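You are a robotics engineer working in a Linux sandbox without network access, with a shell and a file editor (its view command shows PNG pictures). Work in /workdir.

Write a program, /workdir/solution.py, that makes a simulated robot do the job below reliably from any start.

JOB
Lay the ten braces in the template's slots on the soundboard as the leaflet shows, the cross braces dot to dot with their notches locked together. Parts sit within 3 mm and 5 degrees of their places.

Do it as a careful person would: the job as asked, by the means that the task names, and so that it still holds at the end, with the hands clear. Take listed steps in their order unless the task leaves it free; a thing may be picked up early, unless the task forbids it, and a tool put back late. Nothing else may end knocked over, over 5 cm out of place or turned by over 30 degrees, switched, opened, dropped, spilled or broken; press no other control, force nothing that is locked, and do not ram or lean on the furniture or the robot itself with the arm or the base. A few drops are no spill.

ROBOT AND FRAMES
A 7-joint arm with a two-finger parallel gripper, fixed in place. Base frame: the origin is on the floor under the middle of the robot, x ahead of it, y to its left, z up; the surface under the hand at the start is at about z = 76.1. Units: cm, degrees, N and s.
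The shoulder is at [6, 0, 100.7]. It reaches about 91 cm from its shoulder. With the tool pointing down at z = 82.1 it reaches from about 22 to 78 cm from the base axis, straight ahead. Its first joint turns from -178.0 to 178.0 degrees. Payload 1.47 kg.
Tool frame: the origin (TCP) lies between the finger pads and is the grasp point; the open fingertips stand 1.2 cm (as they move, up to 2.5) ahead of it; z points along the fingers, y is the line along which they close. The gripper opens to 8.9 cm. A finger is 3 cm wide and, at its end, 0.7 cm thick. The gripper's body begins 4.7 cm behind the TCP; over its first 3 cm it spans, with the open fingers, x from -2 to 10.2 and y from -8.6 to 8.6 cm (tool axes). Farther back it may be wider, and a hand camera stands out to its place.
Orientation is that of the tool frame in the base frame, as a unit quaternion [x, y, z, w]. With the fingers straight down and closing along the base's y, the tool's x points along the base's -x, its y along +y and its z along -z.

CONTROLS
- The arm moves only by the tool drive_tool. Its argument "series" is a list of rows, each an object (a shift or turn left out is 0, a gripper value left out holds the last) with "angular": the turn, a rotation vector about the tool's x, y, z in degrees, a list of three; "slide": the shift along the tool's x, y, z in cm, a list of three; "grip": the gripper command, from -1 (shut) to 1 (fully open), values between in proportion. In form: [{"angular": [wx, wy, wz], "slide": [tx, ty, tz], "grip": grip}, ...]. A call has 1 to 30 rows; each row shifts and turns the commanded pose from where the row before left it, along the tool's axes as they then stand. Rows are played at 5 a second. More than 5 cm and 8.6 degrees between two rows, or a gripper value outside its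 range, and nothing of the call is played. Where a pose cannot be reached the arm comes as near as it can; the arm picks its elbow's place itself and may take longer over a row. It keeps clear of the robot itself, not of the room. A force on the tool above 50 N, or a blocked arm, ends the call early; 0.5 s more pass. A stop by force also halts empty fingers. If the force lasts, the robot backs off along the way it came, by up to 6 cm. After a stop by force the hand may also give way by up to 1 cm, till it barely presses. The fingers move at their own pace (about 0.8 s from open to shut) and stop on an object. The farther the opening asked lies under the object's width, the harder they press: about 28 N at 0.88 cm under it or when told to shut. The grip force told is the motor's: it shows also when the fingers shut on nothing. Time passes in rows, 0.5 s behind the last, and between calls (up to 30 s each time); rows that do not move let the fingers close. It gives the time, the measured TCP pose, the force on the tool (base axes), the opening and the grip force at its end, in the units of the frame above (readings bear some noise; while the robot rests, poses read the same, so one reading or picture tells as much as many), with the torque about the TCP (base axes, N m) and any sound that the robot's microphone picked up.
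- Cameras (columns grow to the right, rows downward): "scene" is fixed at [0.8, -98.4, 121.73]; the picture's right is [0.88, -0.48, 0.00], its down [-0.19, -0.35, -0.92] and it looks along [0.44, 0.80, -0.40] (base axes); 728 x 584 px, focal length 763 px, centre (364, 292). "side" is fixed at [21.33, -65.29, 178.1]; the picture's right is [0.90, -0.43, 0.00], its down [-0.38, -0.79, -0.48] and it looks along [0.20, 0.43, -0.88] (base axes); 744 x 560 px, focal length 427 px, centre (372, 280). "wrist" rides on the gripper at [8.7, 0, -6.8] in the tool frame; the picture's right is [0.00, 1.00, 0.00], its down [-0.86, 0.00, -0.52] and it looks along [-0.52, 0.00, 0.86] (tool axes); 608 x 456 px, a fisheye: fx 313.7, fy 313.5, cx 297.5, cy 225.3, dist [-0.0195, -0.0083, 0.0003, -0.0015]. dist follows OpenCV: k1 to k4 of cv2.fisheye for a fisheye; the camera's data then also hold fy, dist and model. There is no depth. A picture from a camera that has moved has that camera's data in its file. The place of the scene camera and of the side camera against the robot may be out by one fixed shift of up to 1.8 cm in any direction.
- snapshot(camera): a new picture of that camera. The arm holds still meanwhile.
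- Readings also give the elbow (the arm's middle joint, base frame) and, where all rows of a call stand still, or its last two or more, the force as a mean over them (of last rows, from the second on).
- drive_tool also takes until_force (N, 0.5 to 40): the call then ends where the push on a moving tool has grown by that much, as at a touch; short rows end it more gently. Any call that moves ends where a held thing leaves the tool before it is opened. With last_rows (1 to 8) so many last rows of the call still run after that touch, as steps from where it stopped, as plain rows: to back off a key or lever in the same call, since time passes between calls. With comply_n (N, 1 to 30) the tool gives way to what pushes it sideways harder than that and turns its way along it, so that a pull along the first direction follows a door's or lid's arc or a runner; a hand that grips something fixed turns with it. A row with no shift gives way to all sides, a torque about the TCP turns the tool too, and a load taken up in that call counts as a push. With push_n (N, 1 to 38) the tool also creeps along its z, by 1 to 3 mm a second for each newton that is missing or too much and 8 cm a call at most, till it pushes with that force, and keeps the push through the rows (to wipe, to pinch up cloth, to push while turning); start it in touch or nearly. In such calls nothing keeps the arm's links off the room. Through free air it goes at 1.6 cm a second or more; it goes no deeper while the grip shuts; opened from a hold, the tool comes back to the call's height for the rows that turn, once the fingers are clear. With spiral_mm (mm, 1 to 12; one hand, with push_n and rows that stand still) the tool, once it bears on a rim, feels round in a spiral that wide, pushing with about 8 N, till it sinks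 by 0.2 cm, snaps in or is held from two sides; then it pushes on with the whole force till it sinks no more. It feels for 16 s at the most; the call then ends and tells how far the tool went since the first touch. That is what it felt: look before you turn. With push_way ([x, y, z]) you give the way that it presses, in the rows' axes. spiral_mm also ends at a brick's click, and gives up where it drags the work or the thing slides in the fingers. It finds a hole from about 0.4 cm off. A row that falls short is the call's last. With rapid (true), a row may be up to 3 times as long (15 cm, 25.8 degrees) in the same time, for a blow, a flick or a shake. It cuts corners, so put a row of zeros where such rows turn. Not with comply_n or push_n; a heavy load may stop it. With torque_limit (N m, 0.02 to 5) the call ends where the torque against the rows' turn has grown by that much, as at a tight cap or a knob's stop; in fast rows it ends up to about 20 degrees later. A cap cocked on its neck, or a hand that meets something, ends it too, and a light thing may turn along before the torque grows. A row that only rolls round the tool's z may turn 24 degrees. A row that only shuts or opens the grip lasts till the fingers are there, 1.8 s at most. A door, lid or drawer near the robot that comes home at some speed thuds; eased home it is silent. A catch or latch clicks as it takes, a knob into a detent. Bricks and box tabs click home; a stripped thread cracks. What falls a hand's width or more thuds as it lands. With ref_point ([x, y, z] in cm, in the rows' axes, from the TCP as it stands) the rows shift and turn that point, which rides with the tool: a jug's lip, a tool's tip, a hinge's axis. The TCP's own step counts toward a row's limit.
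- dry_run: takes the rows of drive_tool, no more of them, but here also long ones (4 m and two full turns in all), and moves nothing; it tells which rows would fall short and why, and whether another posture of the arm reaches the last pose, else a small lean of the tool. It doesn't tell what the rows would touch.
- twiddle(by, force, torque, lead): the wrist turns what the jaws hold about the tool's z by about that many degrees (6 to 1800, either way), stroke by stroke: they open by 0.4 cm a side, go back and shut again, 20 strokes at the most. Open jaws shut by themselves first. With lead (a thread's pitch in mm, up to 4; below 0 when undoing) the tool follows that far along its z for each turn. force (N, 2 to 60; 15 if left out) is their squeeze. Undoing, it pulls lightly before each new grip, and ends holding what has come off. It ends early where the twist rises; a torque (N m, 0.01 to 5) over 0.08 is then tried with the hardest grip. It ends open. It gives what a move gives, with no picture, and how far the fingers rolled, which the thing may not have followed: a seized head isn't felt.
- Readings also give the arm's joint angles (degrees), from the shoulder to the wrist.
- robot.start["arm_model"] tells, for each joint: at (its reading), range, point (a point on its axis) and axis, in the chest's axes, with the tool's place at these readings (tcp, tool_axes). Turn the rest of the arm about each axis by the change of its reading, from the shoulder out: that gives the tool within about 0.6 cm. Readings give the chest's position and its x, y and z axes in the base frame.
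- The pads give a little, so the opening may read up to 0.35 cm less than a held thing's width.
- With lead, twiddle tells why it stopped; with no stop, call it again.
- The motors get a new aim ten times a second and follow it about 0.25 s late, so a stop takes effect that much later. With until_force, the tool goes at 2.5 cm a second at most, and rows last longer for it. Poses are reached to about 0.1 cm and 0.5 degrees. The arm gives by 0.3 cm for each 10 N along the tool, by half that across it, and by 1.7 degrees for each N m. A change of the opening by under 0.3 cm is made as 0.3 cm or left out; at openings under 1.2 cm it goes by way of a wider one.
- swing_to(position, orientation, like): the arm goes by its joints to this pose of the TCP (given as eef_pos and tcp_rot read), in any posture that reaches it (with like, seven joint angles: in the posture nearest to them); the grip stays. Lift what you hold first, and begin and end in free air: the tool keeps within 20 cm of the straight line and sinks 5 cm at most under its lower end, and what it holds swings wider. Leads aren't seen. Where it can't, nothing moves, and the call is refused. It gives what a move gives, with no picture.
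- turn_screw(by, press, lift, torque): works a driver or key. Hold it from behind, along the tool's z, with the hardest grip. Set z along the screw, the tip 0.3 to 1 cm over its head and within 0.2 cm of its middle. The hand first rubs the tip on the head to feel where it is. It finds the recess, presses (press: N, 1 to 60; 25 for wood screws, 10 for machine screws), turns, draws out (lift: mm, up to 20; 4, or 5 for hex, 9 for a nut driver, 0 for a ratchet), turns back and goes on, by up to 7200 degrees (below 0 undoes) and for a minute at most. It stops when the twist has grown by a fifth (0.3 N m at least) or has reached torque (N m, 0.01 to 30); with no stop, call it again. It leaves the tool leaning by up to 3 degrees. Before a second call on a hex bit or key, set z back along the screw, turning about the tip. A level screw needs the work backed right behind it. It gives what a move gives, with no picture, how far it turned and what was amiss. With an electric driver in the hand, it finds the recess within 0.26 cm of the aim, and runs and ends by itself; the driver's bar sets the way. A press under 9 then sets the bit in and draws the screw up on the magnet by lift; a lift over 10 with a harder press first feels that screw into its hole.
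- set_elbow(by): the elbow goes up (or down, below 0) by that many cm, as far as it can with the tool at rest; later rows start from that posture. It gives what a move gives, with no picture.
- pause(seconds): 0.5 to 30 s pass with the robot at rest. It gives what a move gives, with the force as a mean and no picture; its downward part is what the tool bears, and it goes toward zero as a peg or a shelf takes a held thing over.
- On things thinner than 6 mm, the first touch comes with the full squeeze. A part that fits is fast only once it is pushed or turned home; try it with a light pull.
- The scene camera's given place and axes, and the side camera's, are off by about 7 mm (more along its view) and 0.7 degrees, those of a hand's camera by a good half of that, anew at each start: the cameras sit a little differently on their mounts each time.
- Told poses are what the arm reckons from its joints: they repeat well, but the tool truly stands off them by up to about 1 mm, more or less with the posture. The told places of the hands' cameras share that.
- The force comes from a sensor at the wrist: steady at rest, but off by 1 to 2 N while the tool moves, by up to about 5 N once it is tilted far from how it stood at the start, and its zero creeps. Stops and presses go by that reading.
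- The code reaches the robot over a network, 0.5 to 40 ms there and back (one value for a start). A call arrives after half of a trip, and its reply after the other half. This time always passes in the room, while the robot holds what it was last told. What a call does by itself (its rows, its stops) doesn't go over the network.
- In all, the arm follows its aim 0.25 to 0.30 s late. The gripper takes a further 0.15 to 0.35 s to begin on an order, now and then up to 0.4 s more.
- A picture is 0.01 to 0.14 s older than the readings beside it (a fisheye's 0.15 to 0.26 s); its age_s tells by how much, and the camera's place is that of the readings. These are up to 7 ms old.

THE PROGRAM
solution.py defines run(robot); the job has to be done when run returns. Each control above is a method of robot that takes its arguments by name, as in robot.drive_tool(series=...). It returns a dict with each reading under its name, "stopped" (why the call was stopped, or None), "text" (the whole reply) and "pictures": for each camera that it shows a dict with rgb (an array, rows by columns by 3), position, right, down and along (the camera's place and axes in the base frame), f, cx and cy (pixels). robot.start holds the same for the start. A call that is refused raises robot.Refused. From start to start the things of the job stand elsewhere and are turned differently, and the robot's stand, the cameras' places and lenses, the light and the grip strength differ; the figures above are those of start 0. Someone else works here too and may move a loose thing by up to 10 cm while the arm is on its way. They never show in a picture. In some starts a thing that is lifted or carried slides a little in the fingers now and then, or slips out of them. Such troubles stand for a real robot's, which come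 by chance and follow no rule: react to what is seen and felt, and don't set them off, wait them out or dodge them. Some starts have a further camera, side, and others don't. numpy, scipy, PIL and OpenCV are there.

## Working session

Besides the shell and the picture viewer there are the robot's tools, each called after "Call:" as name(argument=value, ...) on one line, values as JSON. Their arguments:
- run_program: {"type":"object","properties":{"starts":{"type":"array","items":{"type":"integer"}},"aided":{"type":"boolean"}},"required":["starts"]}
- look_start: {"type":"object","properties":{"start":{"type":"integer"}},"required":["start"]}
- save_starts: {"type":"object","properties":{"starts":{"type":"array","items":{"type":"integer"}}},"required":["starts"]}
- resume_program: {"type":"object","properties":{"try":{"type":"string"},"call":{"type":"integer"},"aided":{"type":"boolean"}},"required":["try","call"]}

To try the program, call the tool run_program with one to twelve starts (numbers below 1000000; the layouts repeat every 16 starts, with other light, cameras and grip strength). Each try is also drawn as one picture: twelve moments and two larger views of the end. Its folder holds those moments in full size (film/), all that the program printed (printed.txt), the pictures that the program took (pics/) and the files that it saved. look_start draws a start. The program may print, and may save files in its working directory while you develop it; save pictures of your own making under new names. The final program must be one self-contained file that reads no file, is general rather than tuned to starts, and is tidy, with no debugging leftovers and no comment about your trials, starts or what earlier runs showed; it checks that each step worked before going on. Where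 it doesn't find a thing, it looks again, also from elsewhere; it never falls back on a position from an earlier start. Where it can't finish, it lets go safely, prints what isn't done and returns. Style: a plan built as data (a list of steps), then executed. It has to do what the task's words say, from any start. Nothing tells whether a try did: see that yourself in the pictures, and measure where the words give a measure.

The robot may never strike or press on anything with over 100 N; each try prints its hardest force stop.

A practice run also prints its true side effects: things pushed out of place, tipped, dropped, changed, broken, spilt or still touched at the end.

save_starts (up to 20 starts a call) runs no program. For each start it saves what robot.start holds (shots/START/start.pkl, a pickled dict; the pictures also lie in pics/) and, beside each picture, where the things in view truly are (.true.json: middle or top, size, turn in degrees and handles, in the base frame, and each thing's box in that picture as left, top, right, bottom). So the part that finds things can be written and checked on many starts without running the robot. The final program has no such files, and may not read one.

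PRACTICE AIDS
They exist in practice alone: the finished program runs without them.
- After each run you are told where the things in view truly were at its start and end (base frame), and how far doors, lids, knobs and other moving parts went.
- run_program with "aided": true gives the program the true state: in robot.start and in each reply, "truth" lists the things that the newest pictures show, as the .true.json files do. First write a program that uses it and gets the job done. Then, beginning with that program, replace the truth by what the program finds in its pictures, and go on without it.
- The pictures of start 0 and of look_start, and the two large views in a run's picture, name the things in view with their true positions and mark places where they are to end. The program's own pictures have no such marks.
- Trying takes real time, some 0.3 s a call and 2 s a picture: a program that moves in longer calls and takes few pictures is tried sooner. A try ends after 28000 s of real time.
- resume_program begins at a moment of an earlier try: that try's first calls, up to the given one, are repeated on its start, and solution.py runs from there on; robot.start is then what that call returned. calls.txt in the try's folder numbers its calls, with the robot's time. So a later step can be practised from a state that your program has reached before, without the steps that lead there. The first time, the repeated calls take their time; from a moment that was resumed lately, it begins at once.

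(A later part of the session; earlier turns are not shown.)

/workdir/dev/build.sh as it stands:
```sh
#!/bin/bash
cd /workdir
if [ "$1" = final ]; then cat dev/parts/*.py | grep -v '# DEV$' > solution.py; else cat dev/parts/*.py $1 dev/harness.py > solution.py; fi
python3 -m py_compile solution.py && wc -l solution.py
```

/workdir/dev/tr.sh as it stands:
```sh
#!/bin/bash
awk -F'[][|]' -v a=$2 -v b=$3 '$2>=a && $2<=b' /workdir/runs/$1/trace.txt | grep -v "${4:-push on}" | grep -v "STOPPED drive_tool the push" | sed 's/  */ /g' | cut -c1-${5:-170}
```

Call:
run_program(starts=[41,44,35,38], aided=true)

```text
start 41: the program ran to its end; ended at 411 s after 243 calls; force stops 0; side effects: none; picture: runs/035_start41/film.png
truly, at the start (base frame, cm): red-dotted cross brace middle [14.8, 59.3, 74.8], turned -134.0 degrees; blue-dotted cross brace middle [15.8, 68.1, 74.8], turned 40.0 degrees; long tone bar middle [4.6, 71.4, 74.7], turned -127.0 degrees; short tone bar middle [62.7, 2.1, 74.7], turned 41.0 degrees; wide transverse brace middle [62.0, 8.2, 74.8], turned 46.0 degrees; narrow transverse brace middle [71.1, 38.2, 74.7], turned 53.0 degrees; finger brace middle [61.3, 18.3, 74.7], turned -23.0 degrees; finger brace middle [32.9, 15.2, 74.7], turned 139.0 degrees; finger brace middle [53.7, 13.5, 74.7], turned 41.0 degrees; finger brace middle [72.8, 3.9, 74.7], turned 35.0 degrees
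truly, at the end (base frame, cm): red-dotted cross brace middle [14.8, 59.3, 74.8], turned -134.0 degrees; blue-dotted cross brace middle [15.8, 68.1, 74.8], turned 40.0 degrees; long tone bar middle [4.6, 71.4, 74.7], turned -127.0 degrees; short tone bar middle [62.7, 2.1, 74.7], turned 41.0 degrees; wide transverse brace middle [72.2, 15.0, 74.6], turned -143.0 degrees; narrow transverse brace middle [71.1, 38.2, 74.7], turned 53.0 degrees; finger brace middle [61.3, 18.3, 74.7], turned -23.0 degrees; finger brace middle [32.9, 15.2, 74.7], turned 139.0 degrees; finger brace middle [53.7, 13.5, 74.7], turned 41.0 degrees; finger brace middle [72.8, 3.9, 74.7], turned 35.0 degrees

start 44: the program ran to its end; ended at 664 s after 417 calls; force stops 0; side effects: none; picture: runs/035_start44/film.png
truly, at the start (base frame, cm): red-dotted cross brace middle [45.6, 47.3, 74.8], turned -166.0 degrees; blue-dotted cross brace middle [48.2, 28.0, 74.8], turned 4.0 degrees; long tone bar middle [54.1, 23.3, 74.7], turned -2.0 degrees; short tone bar middle [63.7, -43.7, 74.7], turned 6.0 degrees; wide transverse brace middle [48.6, -33.6, 74.8], turned -7.0 degrees; narrow transverse brace middle [58.8, -56.1, 74.7], turned -90.0 degrees; finger brace middle [41.9, -43.6, 74.7], turned -164.0 degrees; finger brace middle [29.9, -13.2, 74.7], turned 115.0 degrees; finger brace middle [36.1, -51.7, 74.7], turned -178.0 degrees; finger brace middle [53.1, -43.0, 74.7], turned -77.0 degrees
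truly, at the end (base frame, cm): red-dotted cross brace middle [45.6, 47.3, 74.8], turned -166.0 degrees; blue-dotted cross brace middle [48.2, 28.0, 74.8], turned 4.0 degrees; long tone bar middle [54.1, 23.3, 74.7], turned -2.0 degrees; short tone bar middle [63.7, -43.7, 74.7], turned 6.0 degrees; wide transverse brace middle [57.2, -38.3, 74.6], turned -11.0 degrees; narrow transverse brace middle [58.8, -56.1, 74.7], turned -90.0 degrees; finger brace middle [41.9, -43.6, 74.7], turned -164.0 degrees; finger brace middle [29.9, -13.2, 74.7], turned 115.0 degrees; finger brace middle [36.1, -51.7, 74.7], turned -178.0 degrees; finger brace middle [53.1, -43.0, 74.7], turned -77.0 degrees; leaflet middle [83.5, -5.4, 87.3], turned -71.0 degrees

start 35: the program ran to its end; ended at 333 s after 199 calls; force stops 0; side effects: none; picture: runs/035_start35/film.png
truly, at the start (base frame, cm): red-dotted cross brace middle [49.1, 32.2, 74.8], turned -1.0 degrees; blue-dotted cross brace middle [53.4, 39.3, 74.8], turned 6.0 degrees; long tone bar middle [64.5, 52.6, 74.7], turned 96.0 degrees; short tone bar middle [44.4, -29.8, 74.7], turned -164.0 degrees; wide transverse brace middle [66.7, -29.5, 74.8], turned -147.0 degrees; narrow transverse brace middle [48.6, -39.9, 74.7], turned -7.0 degrees; finger brace middle [29.8, -3.0, 74.7], turned -31.0 degrees; finger brace middle [32.4, -21.3, 74.7], turned 107.0 degrees; finger brace middle [68.3, -42.4, 74.7], turned 124.0 degrees; finger brace middle [30.3, -43.4, 74.7], turned 87.0 degrees
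truly, at the end (base frame, cm): red-dotted cross brace middle [49.1, 32.2, 74.8], turned -1.0 degrees; blue-dotted cross brace middle [53.4, 39.3, 74.8], turned 6.0 degrees; long tone bar middle [64.5, 52.6, 74.7], turned 96.0 degrees; short tone bar middle [44.4, -29.8, 74.7], turned -164.0 degrees; wide transverse brace middle [64.4, -34.1, 74.6], turned 155.0 degrees; narrow transverse brace middle [48.6, -39.9, 74.7], turned -7.0 degrees; finger brace middle [29.8, -3.0, 74.7], turned -31.0 degrees; finger brace middle [32.4, -21.3, 74.7], turned 107.0 degrees; finger brace middle [68.3, -42.4, 74.7], turned 124.0 degrees; finger brace middle [30.3, -43.4, 74.7], turned 87.0 degrees; leaflet middle [80.3, 1.4, 87.3], turned -79.0 degrees

start 38: the program ran to its end; ended at 474 s after 283 calls; force stops 0; side effects: none; picture: runs/035_start38/film.png
truly, at the start (base frame, cm): red-dotted cross brace middle [21.6, 62.7, 74.8], turned 40.0 degrees; blue-dotted cross brace middle [16.6, 67.0, 74.8], turned -133.0 degrees; long tone bar middle [4.9, 73.1, 74.7], turned -72.0 degrees; short tone bar middle [76.1, -2.0, 74.7], turned -159.0 degrees; wide transverse brace middle [78.0, 32.3, 74.8], turned -128.0 degrees; narrow transverse brace middle [69.9, 14.5, 74.7], turned 41.0 degrees; finger brace middle [31.0, 24.3, 74.7], turned -72.0 degrees; finger brace middle [56.5, 16.4, 74.7], turned -153.0 degrees; finger brace middle [53.3, 2.8, 74.7], turned -59.0 degrees; finger brace middle [67.0, 29.5, 74.7], turned -123.0 degrees
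truly, at the end (base frame, cm): red-dotted cross brace middle [21.6, 62.7, 74.8], turned 40.0 degrees; blue-dotted cross brace middle [16.6, 67.0, 74.8], turned -133.0 degrees; long tone bar middle [4.9, 73.1, 74.7], turned -72.0 degrees; short tone bar middle [76.1, -2.0, 74.7], turned -159.0 degrees; wide transverse brace middle [58.5, 6.0, 74.6], turned 161.0 degrees; narrow transverse brace middle [69.9, 14.5, 74.7], turned 41.0 degrees; finger brace middle [31.0, 24.3, 74.7], turned -72.0 degrees; finger brace middle [56.5, 16.4, 74.7], turned -153.0 degrees; finger brace middle [53.3, 2.8, 74.7], turned -59.0 degrees; finger brace middle [67.0, 29.5, 74.7], turned -123.0 degrees
```

```bash
cd /workdir; grep -hE "RESULT|TROUBLE" runs/035_start*/trace.txt | sort -k3,6 | cut -c1-120
```

```text
[199|34] RESULT (40, 0.0, 0.6, 1) 38 None 90 90 2.36
[243|40] RESULT (40, 0.0, 0.6, 1) 36 None 90 90 2.36
[283|45] RESULT (40, 0.0, 0.6, 1) 36 None 90 90 2.35
[417|70] RESULT (40, 0.0, 0.6, 1) 36 None 90 90 2.37
[121|22] RESULT (40, 0.08, 0.32, 0) 36 53 0 0 2.08
[121|22] RESULT (40, 0.08, 0.32, 0) 36 90 90 90 2.08
[122|22] RESULT (40, 0.08, 0.32, 0) 36 55 0 0 2.05
[239|48] RESULT (40, 0.08, 0.32, 0) 36 90 90 90 2.16
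[68|14] RESULT (46, 0.15, 0.32, 0) 30 90 90 90 2.04
[68|14] RESULT (46, 0.15, 0.32, 0) 30 90 90 90 2.08
[68|14] RESULT (46, 0.15, 0.32, 0) 30 90 90 90 2.08
[69|14] RESULT (46, 0.15, 0.32, 0) 30 90 90 90 2.08
[94|18] RESULT (46, 0.15, 0.6, 1) 30 None 90 90 2.36
[94|18] RESULT (46, 0.15, 0.6, 1) 30 None 90 90 2.36
[94|18] RESULT (46, 0.15, 0.6, 1) 30 None 90 90 2.37
[95|18] RESULT (46, 0.15, 0.6, 1) 30 None 90 90 2.35
[148|26] RESULT (52, 0.2, 0.32, 0) 27 90 90 90 2.04
[172|30] RESULT (52, 0.2, 0.32, 0) 24 90 90 90 2.08
[212|35] RESULT (52, 0.2, 0.32, 0) 24 90 90 90 2.08
[366|62] RESULT (52, 0.2, 0.32, 0) 24 90 90 90 2.04
[174|30] RESULT (52, 0.2, 0.6, 1) 28 None 90 90 2.32
[218|36] RESULT (52, 0.2, 0.6, 1) 24 None 90 90 2.36
[258|41] RESULT (52, 0.2, 0.6, 1) 26 None 90 90 2.32
[392|66] RESULT (52, 0.2, 0.6, 1) 24 None 90 90 2.37
[282|53] TROUBLE it was not found, or could not be taken
[138|26] TROUBLE there is no free place on the table
[182|32] TROUBLE there is no free place on the table
```

```bash
cd /workdir; sed -i 's/^VARIANTS = .*/VARIANTS = [(38, 0, 0.15, 0), (38, 0, 0.3, 0), (33, 0, 0.3, 0), (42, 0, 0.15, 0), (33, 0, 0.15, 0), (42, 0, 0.3, 0)]/' dev/x_wide.py; dev/build.sh dev/x_wide.py; dev/tr.sh 035_start44 120 160 | cut -c1-150
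```

```text
1829 solution.py
[121|24] identify wide transverse brace False [ 63.7 -34.974 74.438] 171.21 {back:1.00 front:1.00 side:1.00 taper:1.00}
[125|24] STOPPED drive_tool stopped in row 1: the held thing left the tool; the commanded pose is now the measured one
[125|24] closed None 0.0 [ 0.116 0.097 -0.69 0.286 -0.123 0.234] [-0.3, 0.5, 1.4]
[130|25] sightings 9 (63.8,-35.0,169 L20.7)
[130|25] grasp 0.05 True [-1.2 0. -3.22 0. 0. 0. ] [ -0. -0. -180.] [ 25.283 29.757 0. 111.331 0.002 38.913 27.28 ]
[134|26] identify wide transverse brace True [53.358 23.011 73.835] 178.12 {back:0.80 front:0.00 side:0.45}
[134|26] identify wide transverse brace True [54.68 22.967 73.835] 178.04 {back:0.00 front:0.80 side:0.47}
[134|26] identify long tone bar True [54.04 23.259 73.836] 178.13 {back:1.00 front:1.00 side:1.00}
[138|27] sightings 9 (54.1,23.3,178 L19.0)
[141|28] sightings 10 
[144|29] sightings 10 
[147|30] sightings 10 
[150|31] sightings 9 (45.5,47.2,-167 L29.3r)
[153|32] sightings 10 
[156|33] sightings 10 
[159|34] sightings 10 
```

Call:
run_program(starts=[41,35,38,32], aided=true)

```text
start 41: the program ran to its end; ended at 2226 s after 1401 calls; force stops 0; side effects: none; picture: runs/036_start41/film.png
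truly, at the start (base frame, cm): red-dotted cross brace middle [14.8, 59.3, 74.8], turned -134.0 degrees; blue-dotted cross brace middle [15.8, 68.1, 74.8], turned 40.0 degrees; long tone bar middle [4.6, 71.4, 74.7], turned -127.0 degrees; short tone bar middle [62.7, 2.1, 74.7], turned 41.0 degrees; wide transverse brace middle [62.0, 8.2, 74.8], turned 46.0 degrees; narrow transverse brace middle [71.1, 38.2, 74.7], turned 53.0 degrees; finger brace middle [61.3, 18.3, 74.7], turned -23.0 degrees; finger brace middle [32.9, 15.2, 74.7], turned 139.0 degrees; finger brace middle [53.7, 13.5, 74.7], turned 41.0 degrees; finger brace middle [72.8, 3.9, 74.7], turned 35.0 degrees
truly, at the end (base frame, cm): red-dotted cross brace middle [14.8, 59.3, 74.8], turned -134.0 degrees; blue-dotted cross brace middle [15.8, 68.1, 74.8], turned 40.0 degrees; long tone bar middle [4.6, 71.4, 74.7], turned -127.0 degrees; short tone bar middle [62.7, 2.1, 74.7], turned 41.0 degrees; wide transverse brace middle [71.1, 16.3, 74.6], turned -44.0 degrees; narrow transverse brace middle [71.1, 38.2, 74.7], turned 53.0 degrees; finger brace middle [61.3, 18.3, 74.7], turned -23.0 degrees; finger brace middle [32.9, 15.2, 74.7], turned 139.0 degrees; finger brace middle [53.7, 13.5, 74.7], turned 41.0 degrees; finger brace middle [72.8, 3.9, 74.7], turned 35.0 degrees

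start 35: the program ran to its end; ended at 514 s after 321 calls; force stops 0; side effects: none; picture: runs/036_start35/film.png
truly, at the start (base frame, cm): red-dotted cross brace middle [49.1, 32.2, 74.8], turned -1.0 degrees; blue-dotted cross brace middle [53.4, 39.3, 74.8], turned 6.0 degrees; long tone bar middle [64.5, 52.6, 74.7], turned 96.0 degrees; short tone bar middle [44.4, -29.8, 74.7], turned -164.0 degrees; wide transverse brace middle [66.7, -29.5, 74.8], turned -147.0 degrees; narrow transverse brace middle [48.6, -39.9, 74.7], turned -7.0 degrees; finger brace middle [29.8, -3.0, 74.7], turned -31.0 degrees; finger brace middle [32.4, -21.3, 74.7], turned 107.0 degrees; finger brace middle [68.3, -42.4, 74.7], turned 124.0 degrees; finger brace middle [30.3, -43.4, 74.7], turned 87.0 degrees
truly, at the end (base frame, cm): red-dotted cross brace middle [49.1, 32.2, 74.8], turned -1.0 degrees; blue-dotted cross brace middle [53.4, 39.3, 74.8], turned 6.0 degrees; long tone bar middle [64.5, 52.6, 74.7], turned 96.0 degrees; short tone bar middle [44.4, -29.8, 74.7], turned -164.0 degrees; wide transverse brace middle [66.5, -28.2, 74.8], turned 156.0 degrees; narrow transverse brace middle [48.6, -39.9, 74.7], turned -7.0 degrees; finger brace middle [29.8, -3.0, 74.7], turned -31.0 degrees; finger brace middle [32.4, -21.3, 74.7], turned 107.0 degrees; finger brace middle [68.3, -42.4, 74.7], turned 124.0 degrees; finger brace middle [30.3, -43.4, 74.7], turned 87.0 degrees; leaflet middle [80.3, 1.4, 87.3], turned -79.0 degrees

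start 38: the program ran to its end; ended at 566 s after 351 calls; force stops 0; side effects: none; picture: runs/036_start38/film.png
truly, at the start (base frame, cm): red-dotted cross brace middle [21.6, 62.7, 74.8], turned 40.0 degrees; blue-dotted cross brace middle [16.6, 67.0, 74.8], turned -133.0 degrees; long tone bar middle [4.9, 73.1, 74.7], turned -72.0 degrees; short tone bar middle [76.1, -2.0, 74.7], turned -159.0 degrees; wide transverse brace middle [78.0, 32.3, 74.8], turned -128.0 degrees; narrow transverse brace middle [69.9, 14.5, 74.7], turned 41.0 degrees; finger brace middle [31.0, 24.3, 74.7], turned -72.0 degrees; finger brace middle [56.5, 16.4, 74.7], turned -153.0 degrees; finger brace middle [53.3, 2.8, 74.7], turned -59.0 degrees; finger brace middle [67.0, 29.5, 74.7], turned -123.0 degrees
truly, at the end (base frame, cm): red-dotted cross brace middle [21.6, 62.7, 74.8], turned 40.0 degrees; blue-dotted cross brace middle [16.6, 67.0, 74.8], turned -133.0 degrees; long tone bar middle [4.9, 73.1, 74.7], turned -72.0 degrees; short tone bar middle [76.1, -2.0, 74.7], turned -159.0 degrees; wide transverse brace middle [62.9, 7.1, 74.6], turned 169.0 degrees; narrow transverse brace middle [69.9, 14.5, 74.7], turned 41.0 degrees; finger brace middle [31.0, 24.3, 74.7], turned -72.0 degrees; finger brace middle [56.5, 16.4, 74.7], turned -153.0 degrees; finger brace middle [53.3, 2.8, 74.7], turned -59.0 degrees; finger brace middle [67.0, 29.5, 74.7], turned -123.0 degrees

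start 32: the program ran to its end; ended at 343 s after 214 calls; force stops 0; side effects: none; picture: runs/036_start32/film.png
truly, at the start (base frame, cm): red-dotted cross brace middle [46.1, 29.1, 74.8], turned -7.0 degrees; blue-dotted cross brace middle [37.8, 22.1, 74.8], turned 10.0 degrees; long tone bar middle [45.5, 45.5, 74.7], turned 54.0 degrees; short tone bar middle [57.5, -46.6, 74.7], turned -170.0 degrees; wide transverse brace middle [35.1, -35.6, 74.8], turned -7.0 degrees; narrow transverse brace middle [70.9, -33.5, 74.7], turned 26.0 degrees; finger brace middle [40.3, -56.9, 74.7], turned 50.0 degrees; finger brace middle [25.9, -41.3, 74.7], turned 145.0 degrees; finger brace middle [39.9, -50.9, 74.7], turned 95.0 degrees; finger brace middle [30.3, -30.3, 74.7], turned -36.0 degrees; leaflet middle [75.8, 1.8, 87.3], turned -77.0 degrees
truly, at the end (base frame, cm): red-dotted cross brace middle [46.1, 29.1, 74.8], turned -7.0 degrees; blue-dotted cross brace middle [37.8, 22.1, 74.8], turned 10.0 degrees; long tone bar middle [45.5, 45.5, 74.7], turned 54.0 degrees; short tone bar middle [57.7, -47.3, 74.7], turned -164.0 degrees; wide transverse brace middle [44.9, -41.4, 74.6], turned -6.0 degrees; narrow transverse brace middle [70.9, -33.5, 74.7], turned 26.0 degrees; finger brace middle [40.3, -56.9, 74.7], turned 50.0 degrees; finger brace middle [25.9, -41.3, 74.7], turned 145.0 degrees; finger brace middle [39.9, -50.9, 74.7], turned 95.0 degrees; finger brace middle [30.3, -30.3, 74.7], turned -36.0 degrees
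```

```bash
cd /workdir; grep -hE "RESULT" runs/036_start*/trace.txt | sort -k3,6 | cut -c1-120; grep -E "TROUBLE|RESULT" runs/036_start41/trace.txt | cut -c1-100; dev/tr.sh 035_start44 104 128 | cut -c1-170
```

```text
[188|33] RESULT (33, 0, 0.15, 0) 43 90 90 90 1.97
[295|50] RESULT (33, 0, 0.15, 0) 43 90 90 90 1.96
[325|55] RESULT (33, 0, 0.15, 0) 43 90 90 90 1.97
[119|22] RESULT (33, 0, 0.3, 0) 43 90 90 90 2.07
[167|30] RESULT (33, 0, 0.3, 0) 43 54 0 0 2.04
[178|31] RESULT (33, 0, 0.3, 0) 43 55 0 0 2.08
[206|36] RESULT (33, 0, 0.3, 0) 43 55 0 0 2.08
[67|14] RESULT (38, 0, 0.15, 0) 38 47 0 0 1.96
[67|14] RESULT (38, 0, 0.15, 0) 38 48 0 0 1.96
[67|14] RESULT (38, 0, 0.15, 0) 38 90 90 90 1.97
[68|14] RESULT (38, 0, 0.15, 0) 38 49 0 0 1.97
[117|22] RESULT (38, 0, 0.3, 0) 38 53 0 0 2.04
[137|25] RESULT (38, 0, 0.3, 0) 38 52 0 0 2.08
[152|27] RESULT (38, 0, 0.3, 0) 37 90 90 90 2.08
[93|18] RESULT (38, 0, 0.3, 0) 38 90 90 90 2.07
[145|26] RESULT (42, 0, 0.15, 0) 41 90 90 90 1.9
[218|38] RESULT (42, 0, 0.15, 0) 34 90 90 90 1.96
[245|42] RESULT (42, 0, 0.15, 0) 34 46 0 0 1.96
[275|47] RESULT (42, 0, 0.15, 0) 34 46 0 0 1.97
[214|37] RESULT (42, 0, 0.3, 0) 34 90 90 90 2.07
[321|54] RESULT (42, 0, 0.3, 0) 34 50 0 0 2.08
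[351|59] RESULT (42, 0, 0.3, 0) 34 90 90 90 2.08
[67|14] RESULT (38, 0, 0.15, 0) 38 48 0 0 1.96
[117|22] RESULT (38, 0, 0.3, 0) 38 53 0 0 2.04
[167|30] RESULT (33, 0, 0.3, 0) 43 54 0 0 2.04
[218|38] RESULT (42, 0, 0.15, 0) 34 90 90 90 1.96
[401|57] TROUBLE it was not found, or could not be taken
[601|77] TROUBLE it was not found, or could not be taken
[801|97] TROUBLE it was not found, or could not be taken
[1001|117] TROUBLE it was not found, or could not be taken
[1201|137] TROUBLE it was not found, or could not be taken
[1401|157] TROUBLE it was not found, or could not be taken
[105|21] identify wide transverse brace False [ 63.507 -35.71 74.438] 172.34 {back:1.00 front:1.00 side:1.00 taper:1.00}
[109|21] STOPPED drive_tool stopped in row 1: the held thing left the tool; the commanded pose is now the measured one
[109|21] closed None 0.0 [ 0.087 0.09 -0.681 -0.021 -0.22 0.07 ] [0.0, 0.6, 1.3]
[114|22] sightings 9 (63.6,-35.7,171 L20.7)
[114|22] grasp 0.05 True [-1.2 0. -3.22 0. 0. 0. ] [ -0. -0. -180.] [-31.41 58.04 0. 61.264 0.005 60.696 -22.637]
[118|23] identify wide transverse brace False [ 63.705 -34.969 74.436] 171.21 {back:1.00 front:1.00 side:1.00 taper:1.00}
[118|23] grasp 1.57 True [ -0.651 -0. -2.923 -9.42 0. -179.753] [14. -0. 0.] [-36.747 58.06 0. 62.133 17.214 62.119 -35.624]
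[121|24] identify wide transverse brace False [ 63.7 -34.974 74.438] 171.21 {back:1.00 front:1.00 side:1.00 taper:1.00}
[125|24] STOPPED drive_tool stopped in row 1: the held thing left the tool; the commanded pose is now the measured one
[125|24] closed None 0.0 [ 0.116 0.097 -0.69 0.286 -0.123 0.234] [-0.3, 0.5, 1.4]
```

```bash
cd /workdir; dev/tr.sh 036_start41 219 300 "sightings" | cut -c1-170 | head -40; dev/tr.sh 035_start44 66 104 "sightings" | cut -c1-170 | head -30
```

```text
[222|39] grasp 0.11 True [-1.2 0. -3.22 0. 0. 0. ] [ -0. -0. -180.] [12.871 57.756 0. 61.691 -0.006 60.554 56.958]
[226|40] identify wide transverse brace False [71.706 15.554 74.488] 135.73 {back:1.00 front:1.00 side:1.00 taper:1.00}
[226|40] grasp 3.12 False [ 0. 0. -2.59 -0. -0. -180. ] [-0. 0. -0.] [13.672 56.647 0. 64.788 -0.006 58.565 57.953]
[229|41] identify wide transverse brace False [71.695 15.554 74.49 ] 135.67 {back:1.00 front:1.00 side:1.00 taper:1.00}
[233|41] closed None 1.72 [ 0.002 0.001 -0.14 0.02 -0.255 0.084] [-0.2, 0.6, -0.3]
[235|41] set down [69.271 19.18 73.887] 135.69487096588094
[239|41] set [ 0.012 0.001 0.007 0.02 -0.256 0. ]
[241|41] grasp 0.12 True [-1.2 0. -3.22 0. 0. 0. ] [ -0. -0. -180.] [15.933 52.15 0. 71.855 -0.006 55.995 60.248]
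[246|42] identify wide transverse brace False [68.727 18.558 74.488] 135.48 {back:1.00 front:1.00 side:1.00 taper:1.00}
[246|42] grasp 3.12 False [ 0. 0. -2.59 -0. -0. -180. ] [-0. 0. -0.] [16.809 51.483 0. 74.169 -0.006 54.348 61.338]
[249|43] identify wide transverse brace False [68.692 18.562 74.49 ] 135.48 {back:1.00 front:1.00 side:1.00 taper:1.00}
[253|43] closed None 1.68 [-0.007 0.004 -0.15 0.019 -0.255 -0.217] [-0.4, 0.7, -0.5]
[255|43] set down [69.247 19.204 73.887] 135.69487096588094
[259|43] set [ 0.027 -0.084 -0.003 0.02 -0.256 0. ]
[261|43] grasp 0.12 True [-1.2 0. -3.22 0. 0. 0. ] [ -0. -0. -180.] [15.958 52.112 0. 71.924 -0.006 55.964 60.274]
[266|44] identify wide transverse brace False [68.621 18.616 74.488] 135.53 {back:1.00 front:1.00 side:1.00 taper:1.00}
[266|44] grasp 3.12 False [ 0. 0. -2.59 -0. -0. -180. ] [-0. -0. -0.] [16.884 51.291 0. 74.516 -0.006 54.193 61.37 ]
[269|45] identify wide transverse brace False [68.604 18.616 74.49 ] 135.54 {back:1.00 front:1.00 side:1.00 taper:1.00}
[273|45] closed None 1.68 [ 0.009 -0.034 -0.14 0.019 -0.255 -0.153] [-0.4, 0.7, -0.1]
[275|45] set down [69.185 19.246 73.887] 135.69487096588094
[279|45] set [-0.001 -0.042 -0.013 0.02 -0.256 0. ]
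[281|45] grasp 0.12 True [-1.2 0. -3.22 0. 0. 0. ] [ -0. -0. -180.] [16.007 51.998 0. 72.129 -0.006 55.873 60.323]
[286|46] identify wide transverse brace False [68.63 18.65 74.488] 135.56 {back:1.00 front:1.00 side:1.00 taper:1.00}
[286|46] grasp 3.12 False [ 0. 0. -2.59 -0. -0. -180. ] [ 0. -0. -0.] [16.911 51.332 0. 74.442 -0.006 54.226 61.359]
[289|47] identify wide transverse brace False [68.581 18.637 74.49 ] 135.56 {back:1.00 front:1.00 side:1.00 taper:1.00}
[293|47] closed None 1.68 [ 0.027 -0.007 -0.14 0.019 -0.255 -0.134] [-0.2, 0.7, -0.4]
[295|47] set down [69.173 19.268 73.887] 135.69487096588094
[299|47] set [ 0.054 0.03 -0.003 0.02 -0.256 0. ]
[68|14] RESULT (46, 0.15, 0.32, 0) 30 90 90 90 2.04
[72|15] grasp 0.06 True [-1.2 0. -3.22 0. 0. 0. ] [ -0. -0. -180.] [-34.952 55.612 0. 65.679 0.004 58.709 -27.522]
[76|16] identify wide transverse brace False [ 60.514 -37.973 74.436] 172.5 {back:1.00 front:1.00 side:1.00 taper:1.00}
[76|16] grasp 0.37 True [ 0.6 0. -2.832 -0. -0. -180. ] [14. -0. -0.] [-40.067 60.663 0. 56.26 12.447 71.141 -37.44 ]
[79|17] identify wide transverse brace False [ 60.349 -37.936 74.436] 172.36 {front:1.00 side:1.00 taper:1.00}
[83|17] closed None 1.81 [-0.001 -0.047 -0.225 0.165 -0.053 -0.233] [0.3, 0.4, 0.1]
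[85|17] set down [ 63.273 -35.916 73.835] 172.60167088118715
[90|17] set [ 0.034 0.476 -0.475 0. -0.019 -0.184]
[94|18] RESULT (46, 0.15, 0.6, 1) 30 None 90 90 2.37
[98|19] grasp 0.05 True [-1.2 0. -3.22 0. 0. 0. ] [ -0. -0. -180.] [-31.999 58.81 0. 59.861 0.005 61.329 -24.375]
[102|20] identify wide transverse brace False [ 63.504 -35.685 74.436] 172.37 {back:1.00 front:1.00 side:1.00 taper:1.00}
[102|20] grasp 1.28 True [ -0.054 -0. -2.986 -9.42 0. -179.753] [14. -0. 0.] [-37.561 57.769 0. 62.554 17.095 62.498 -37.509]
```

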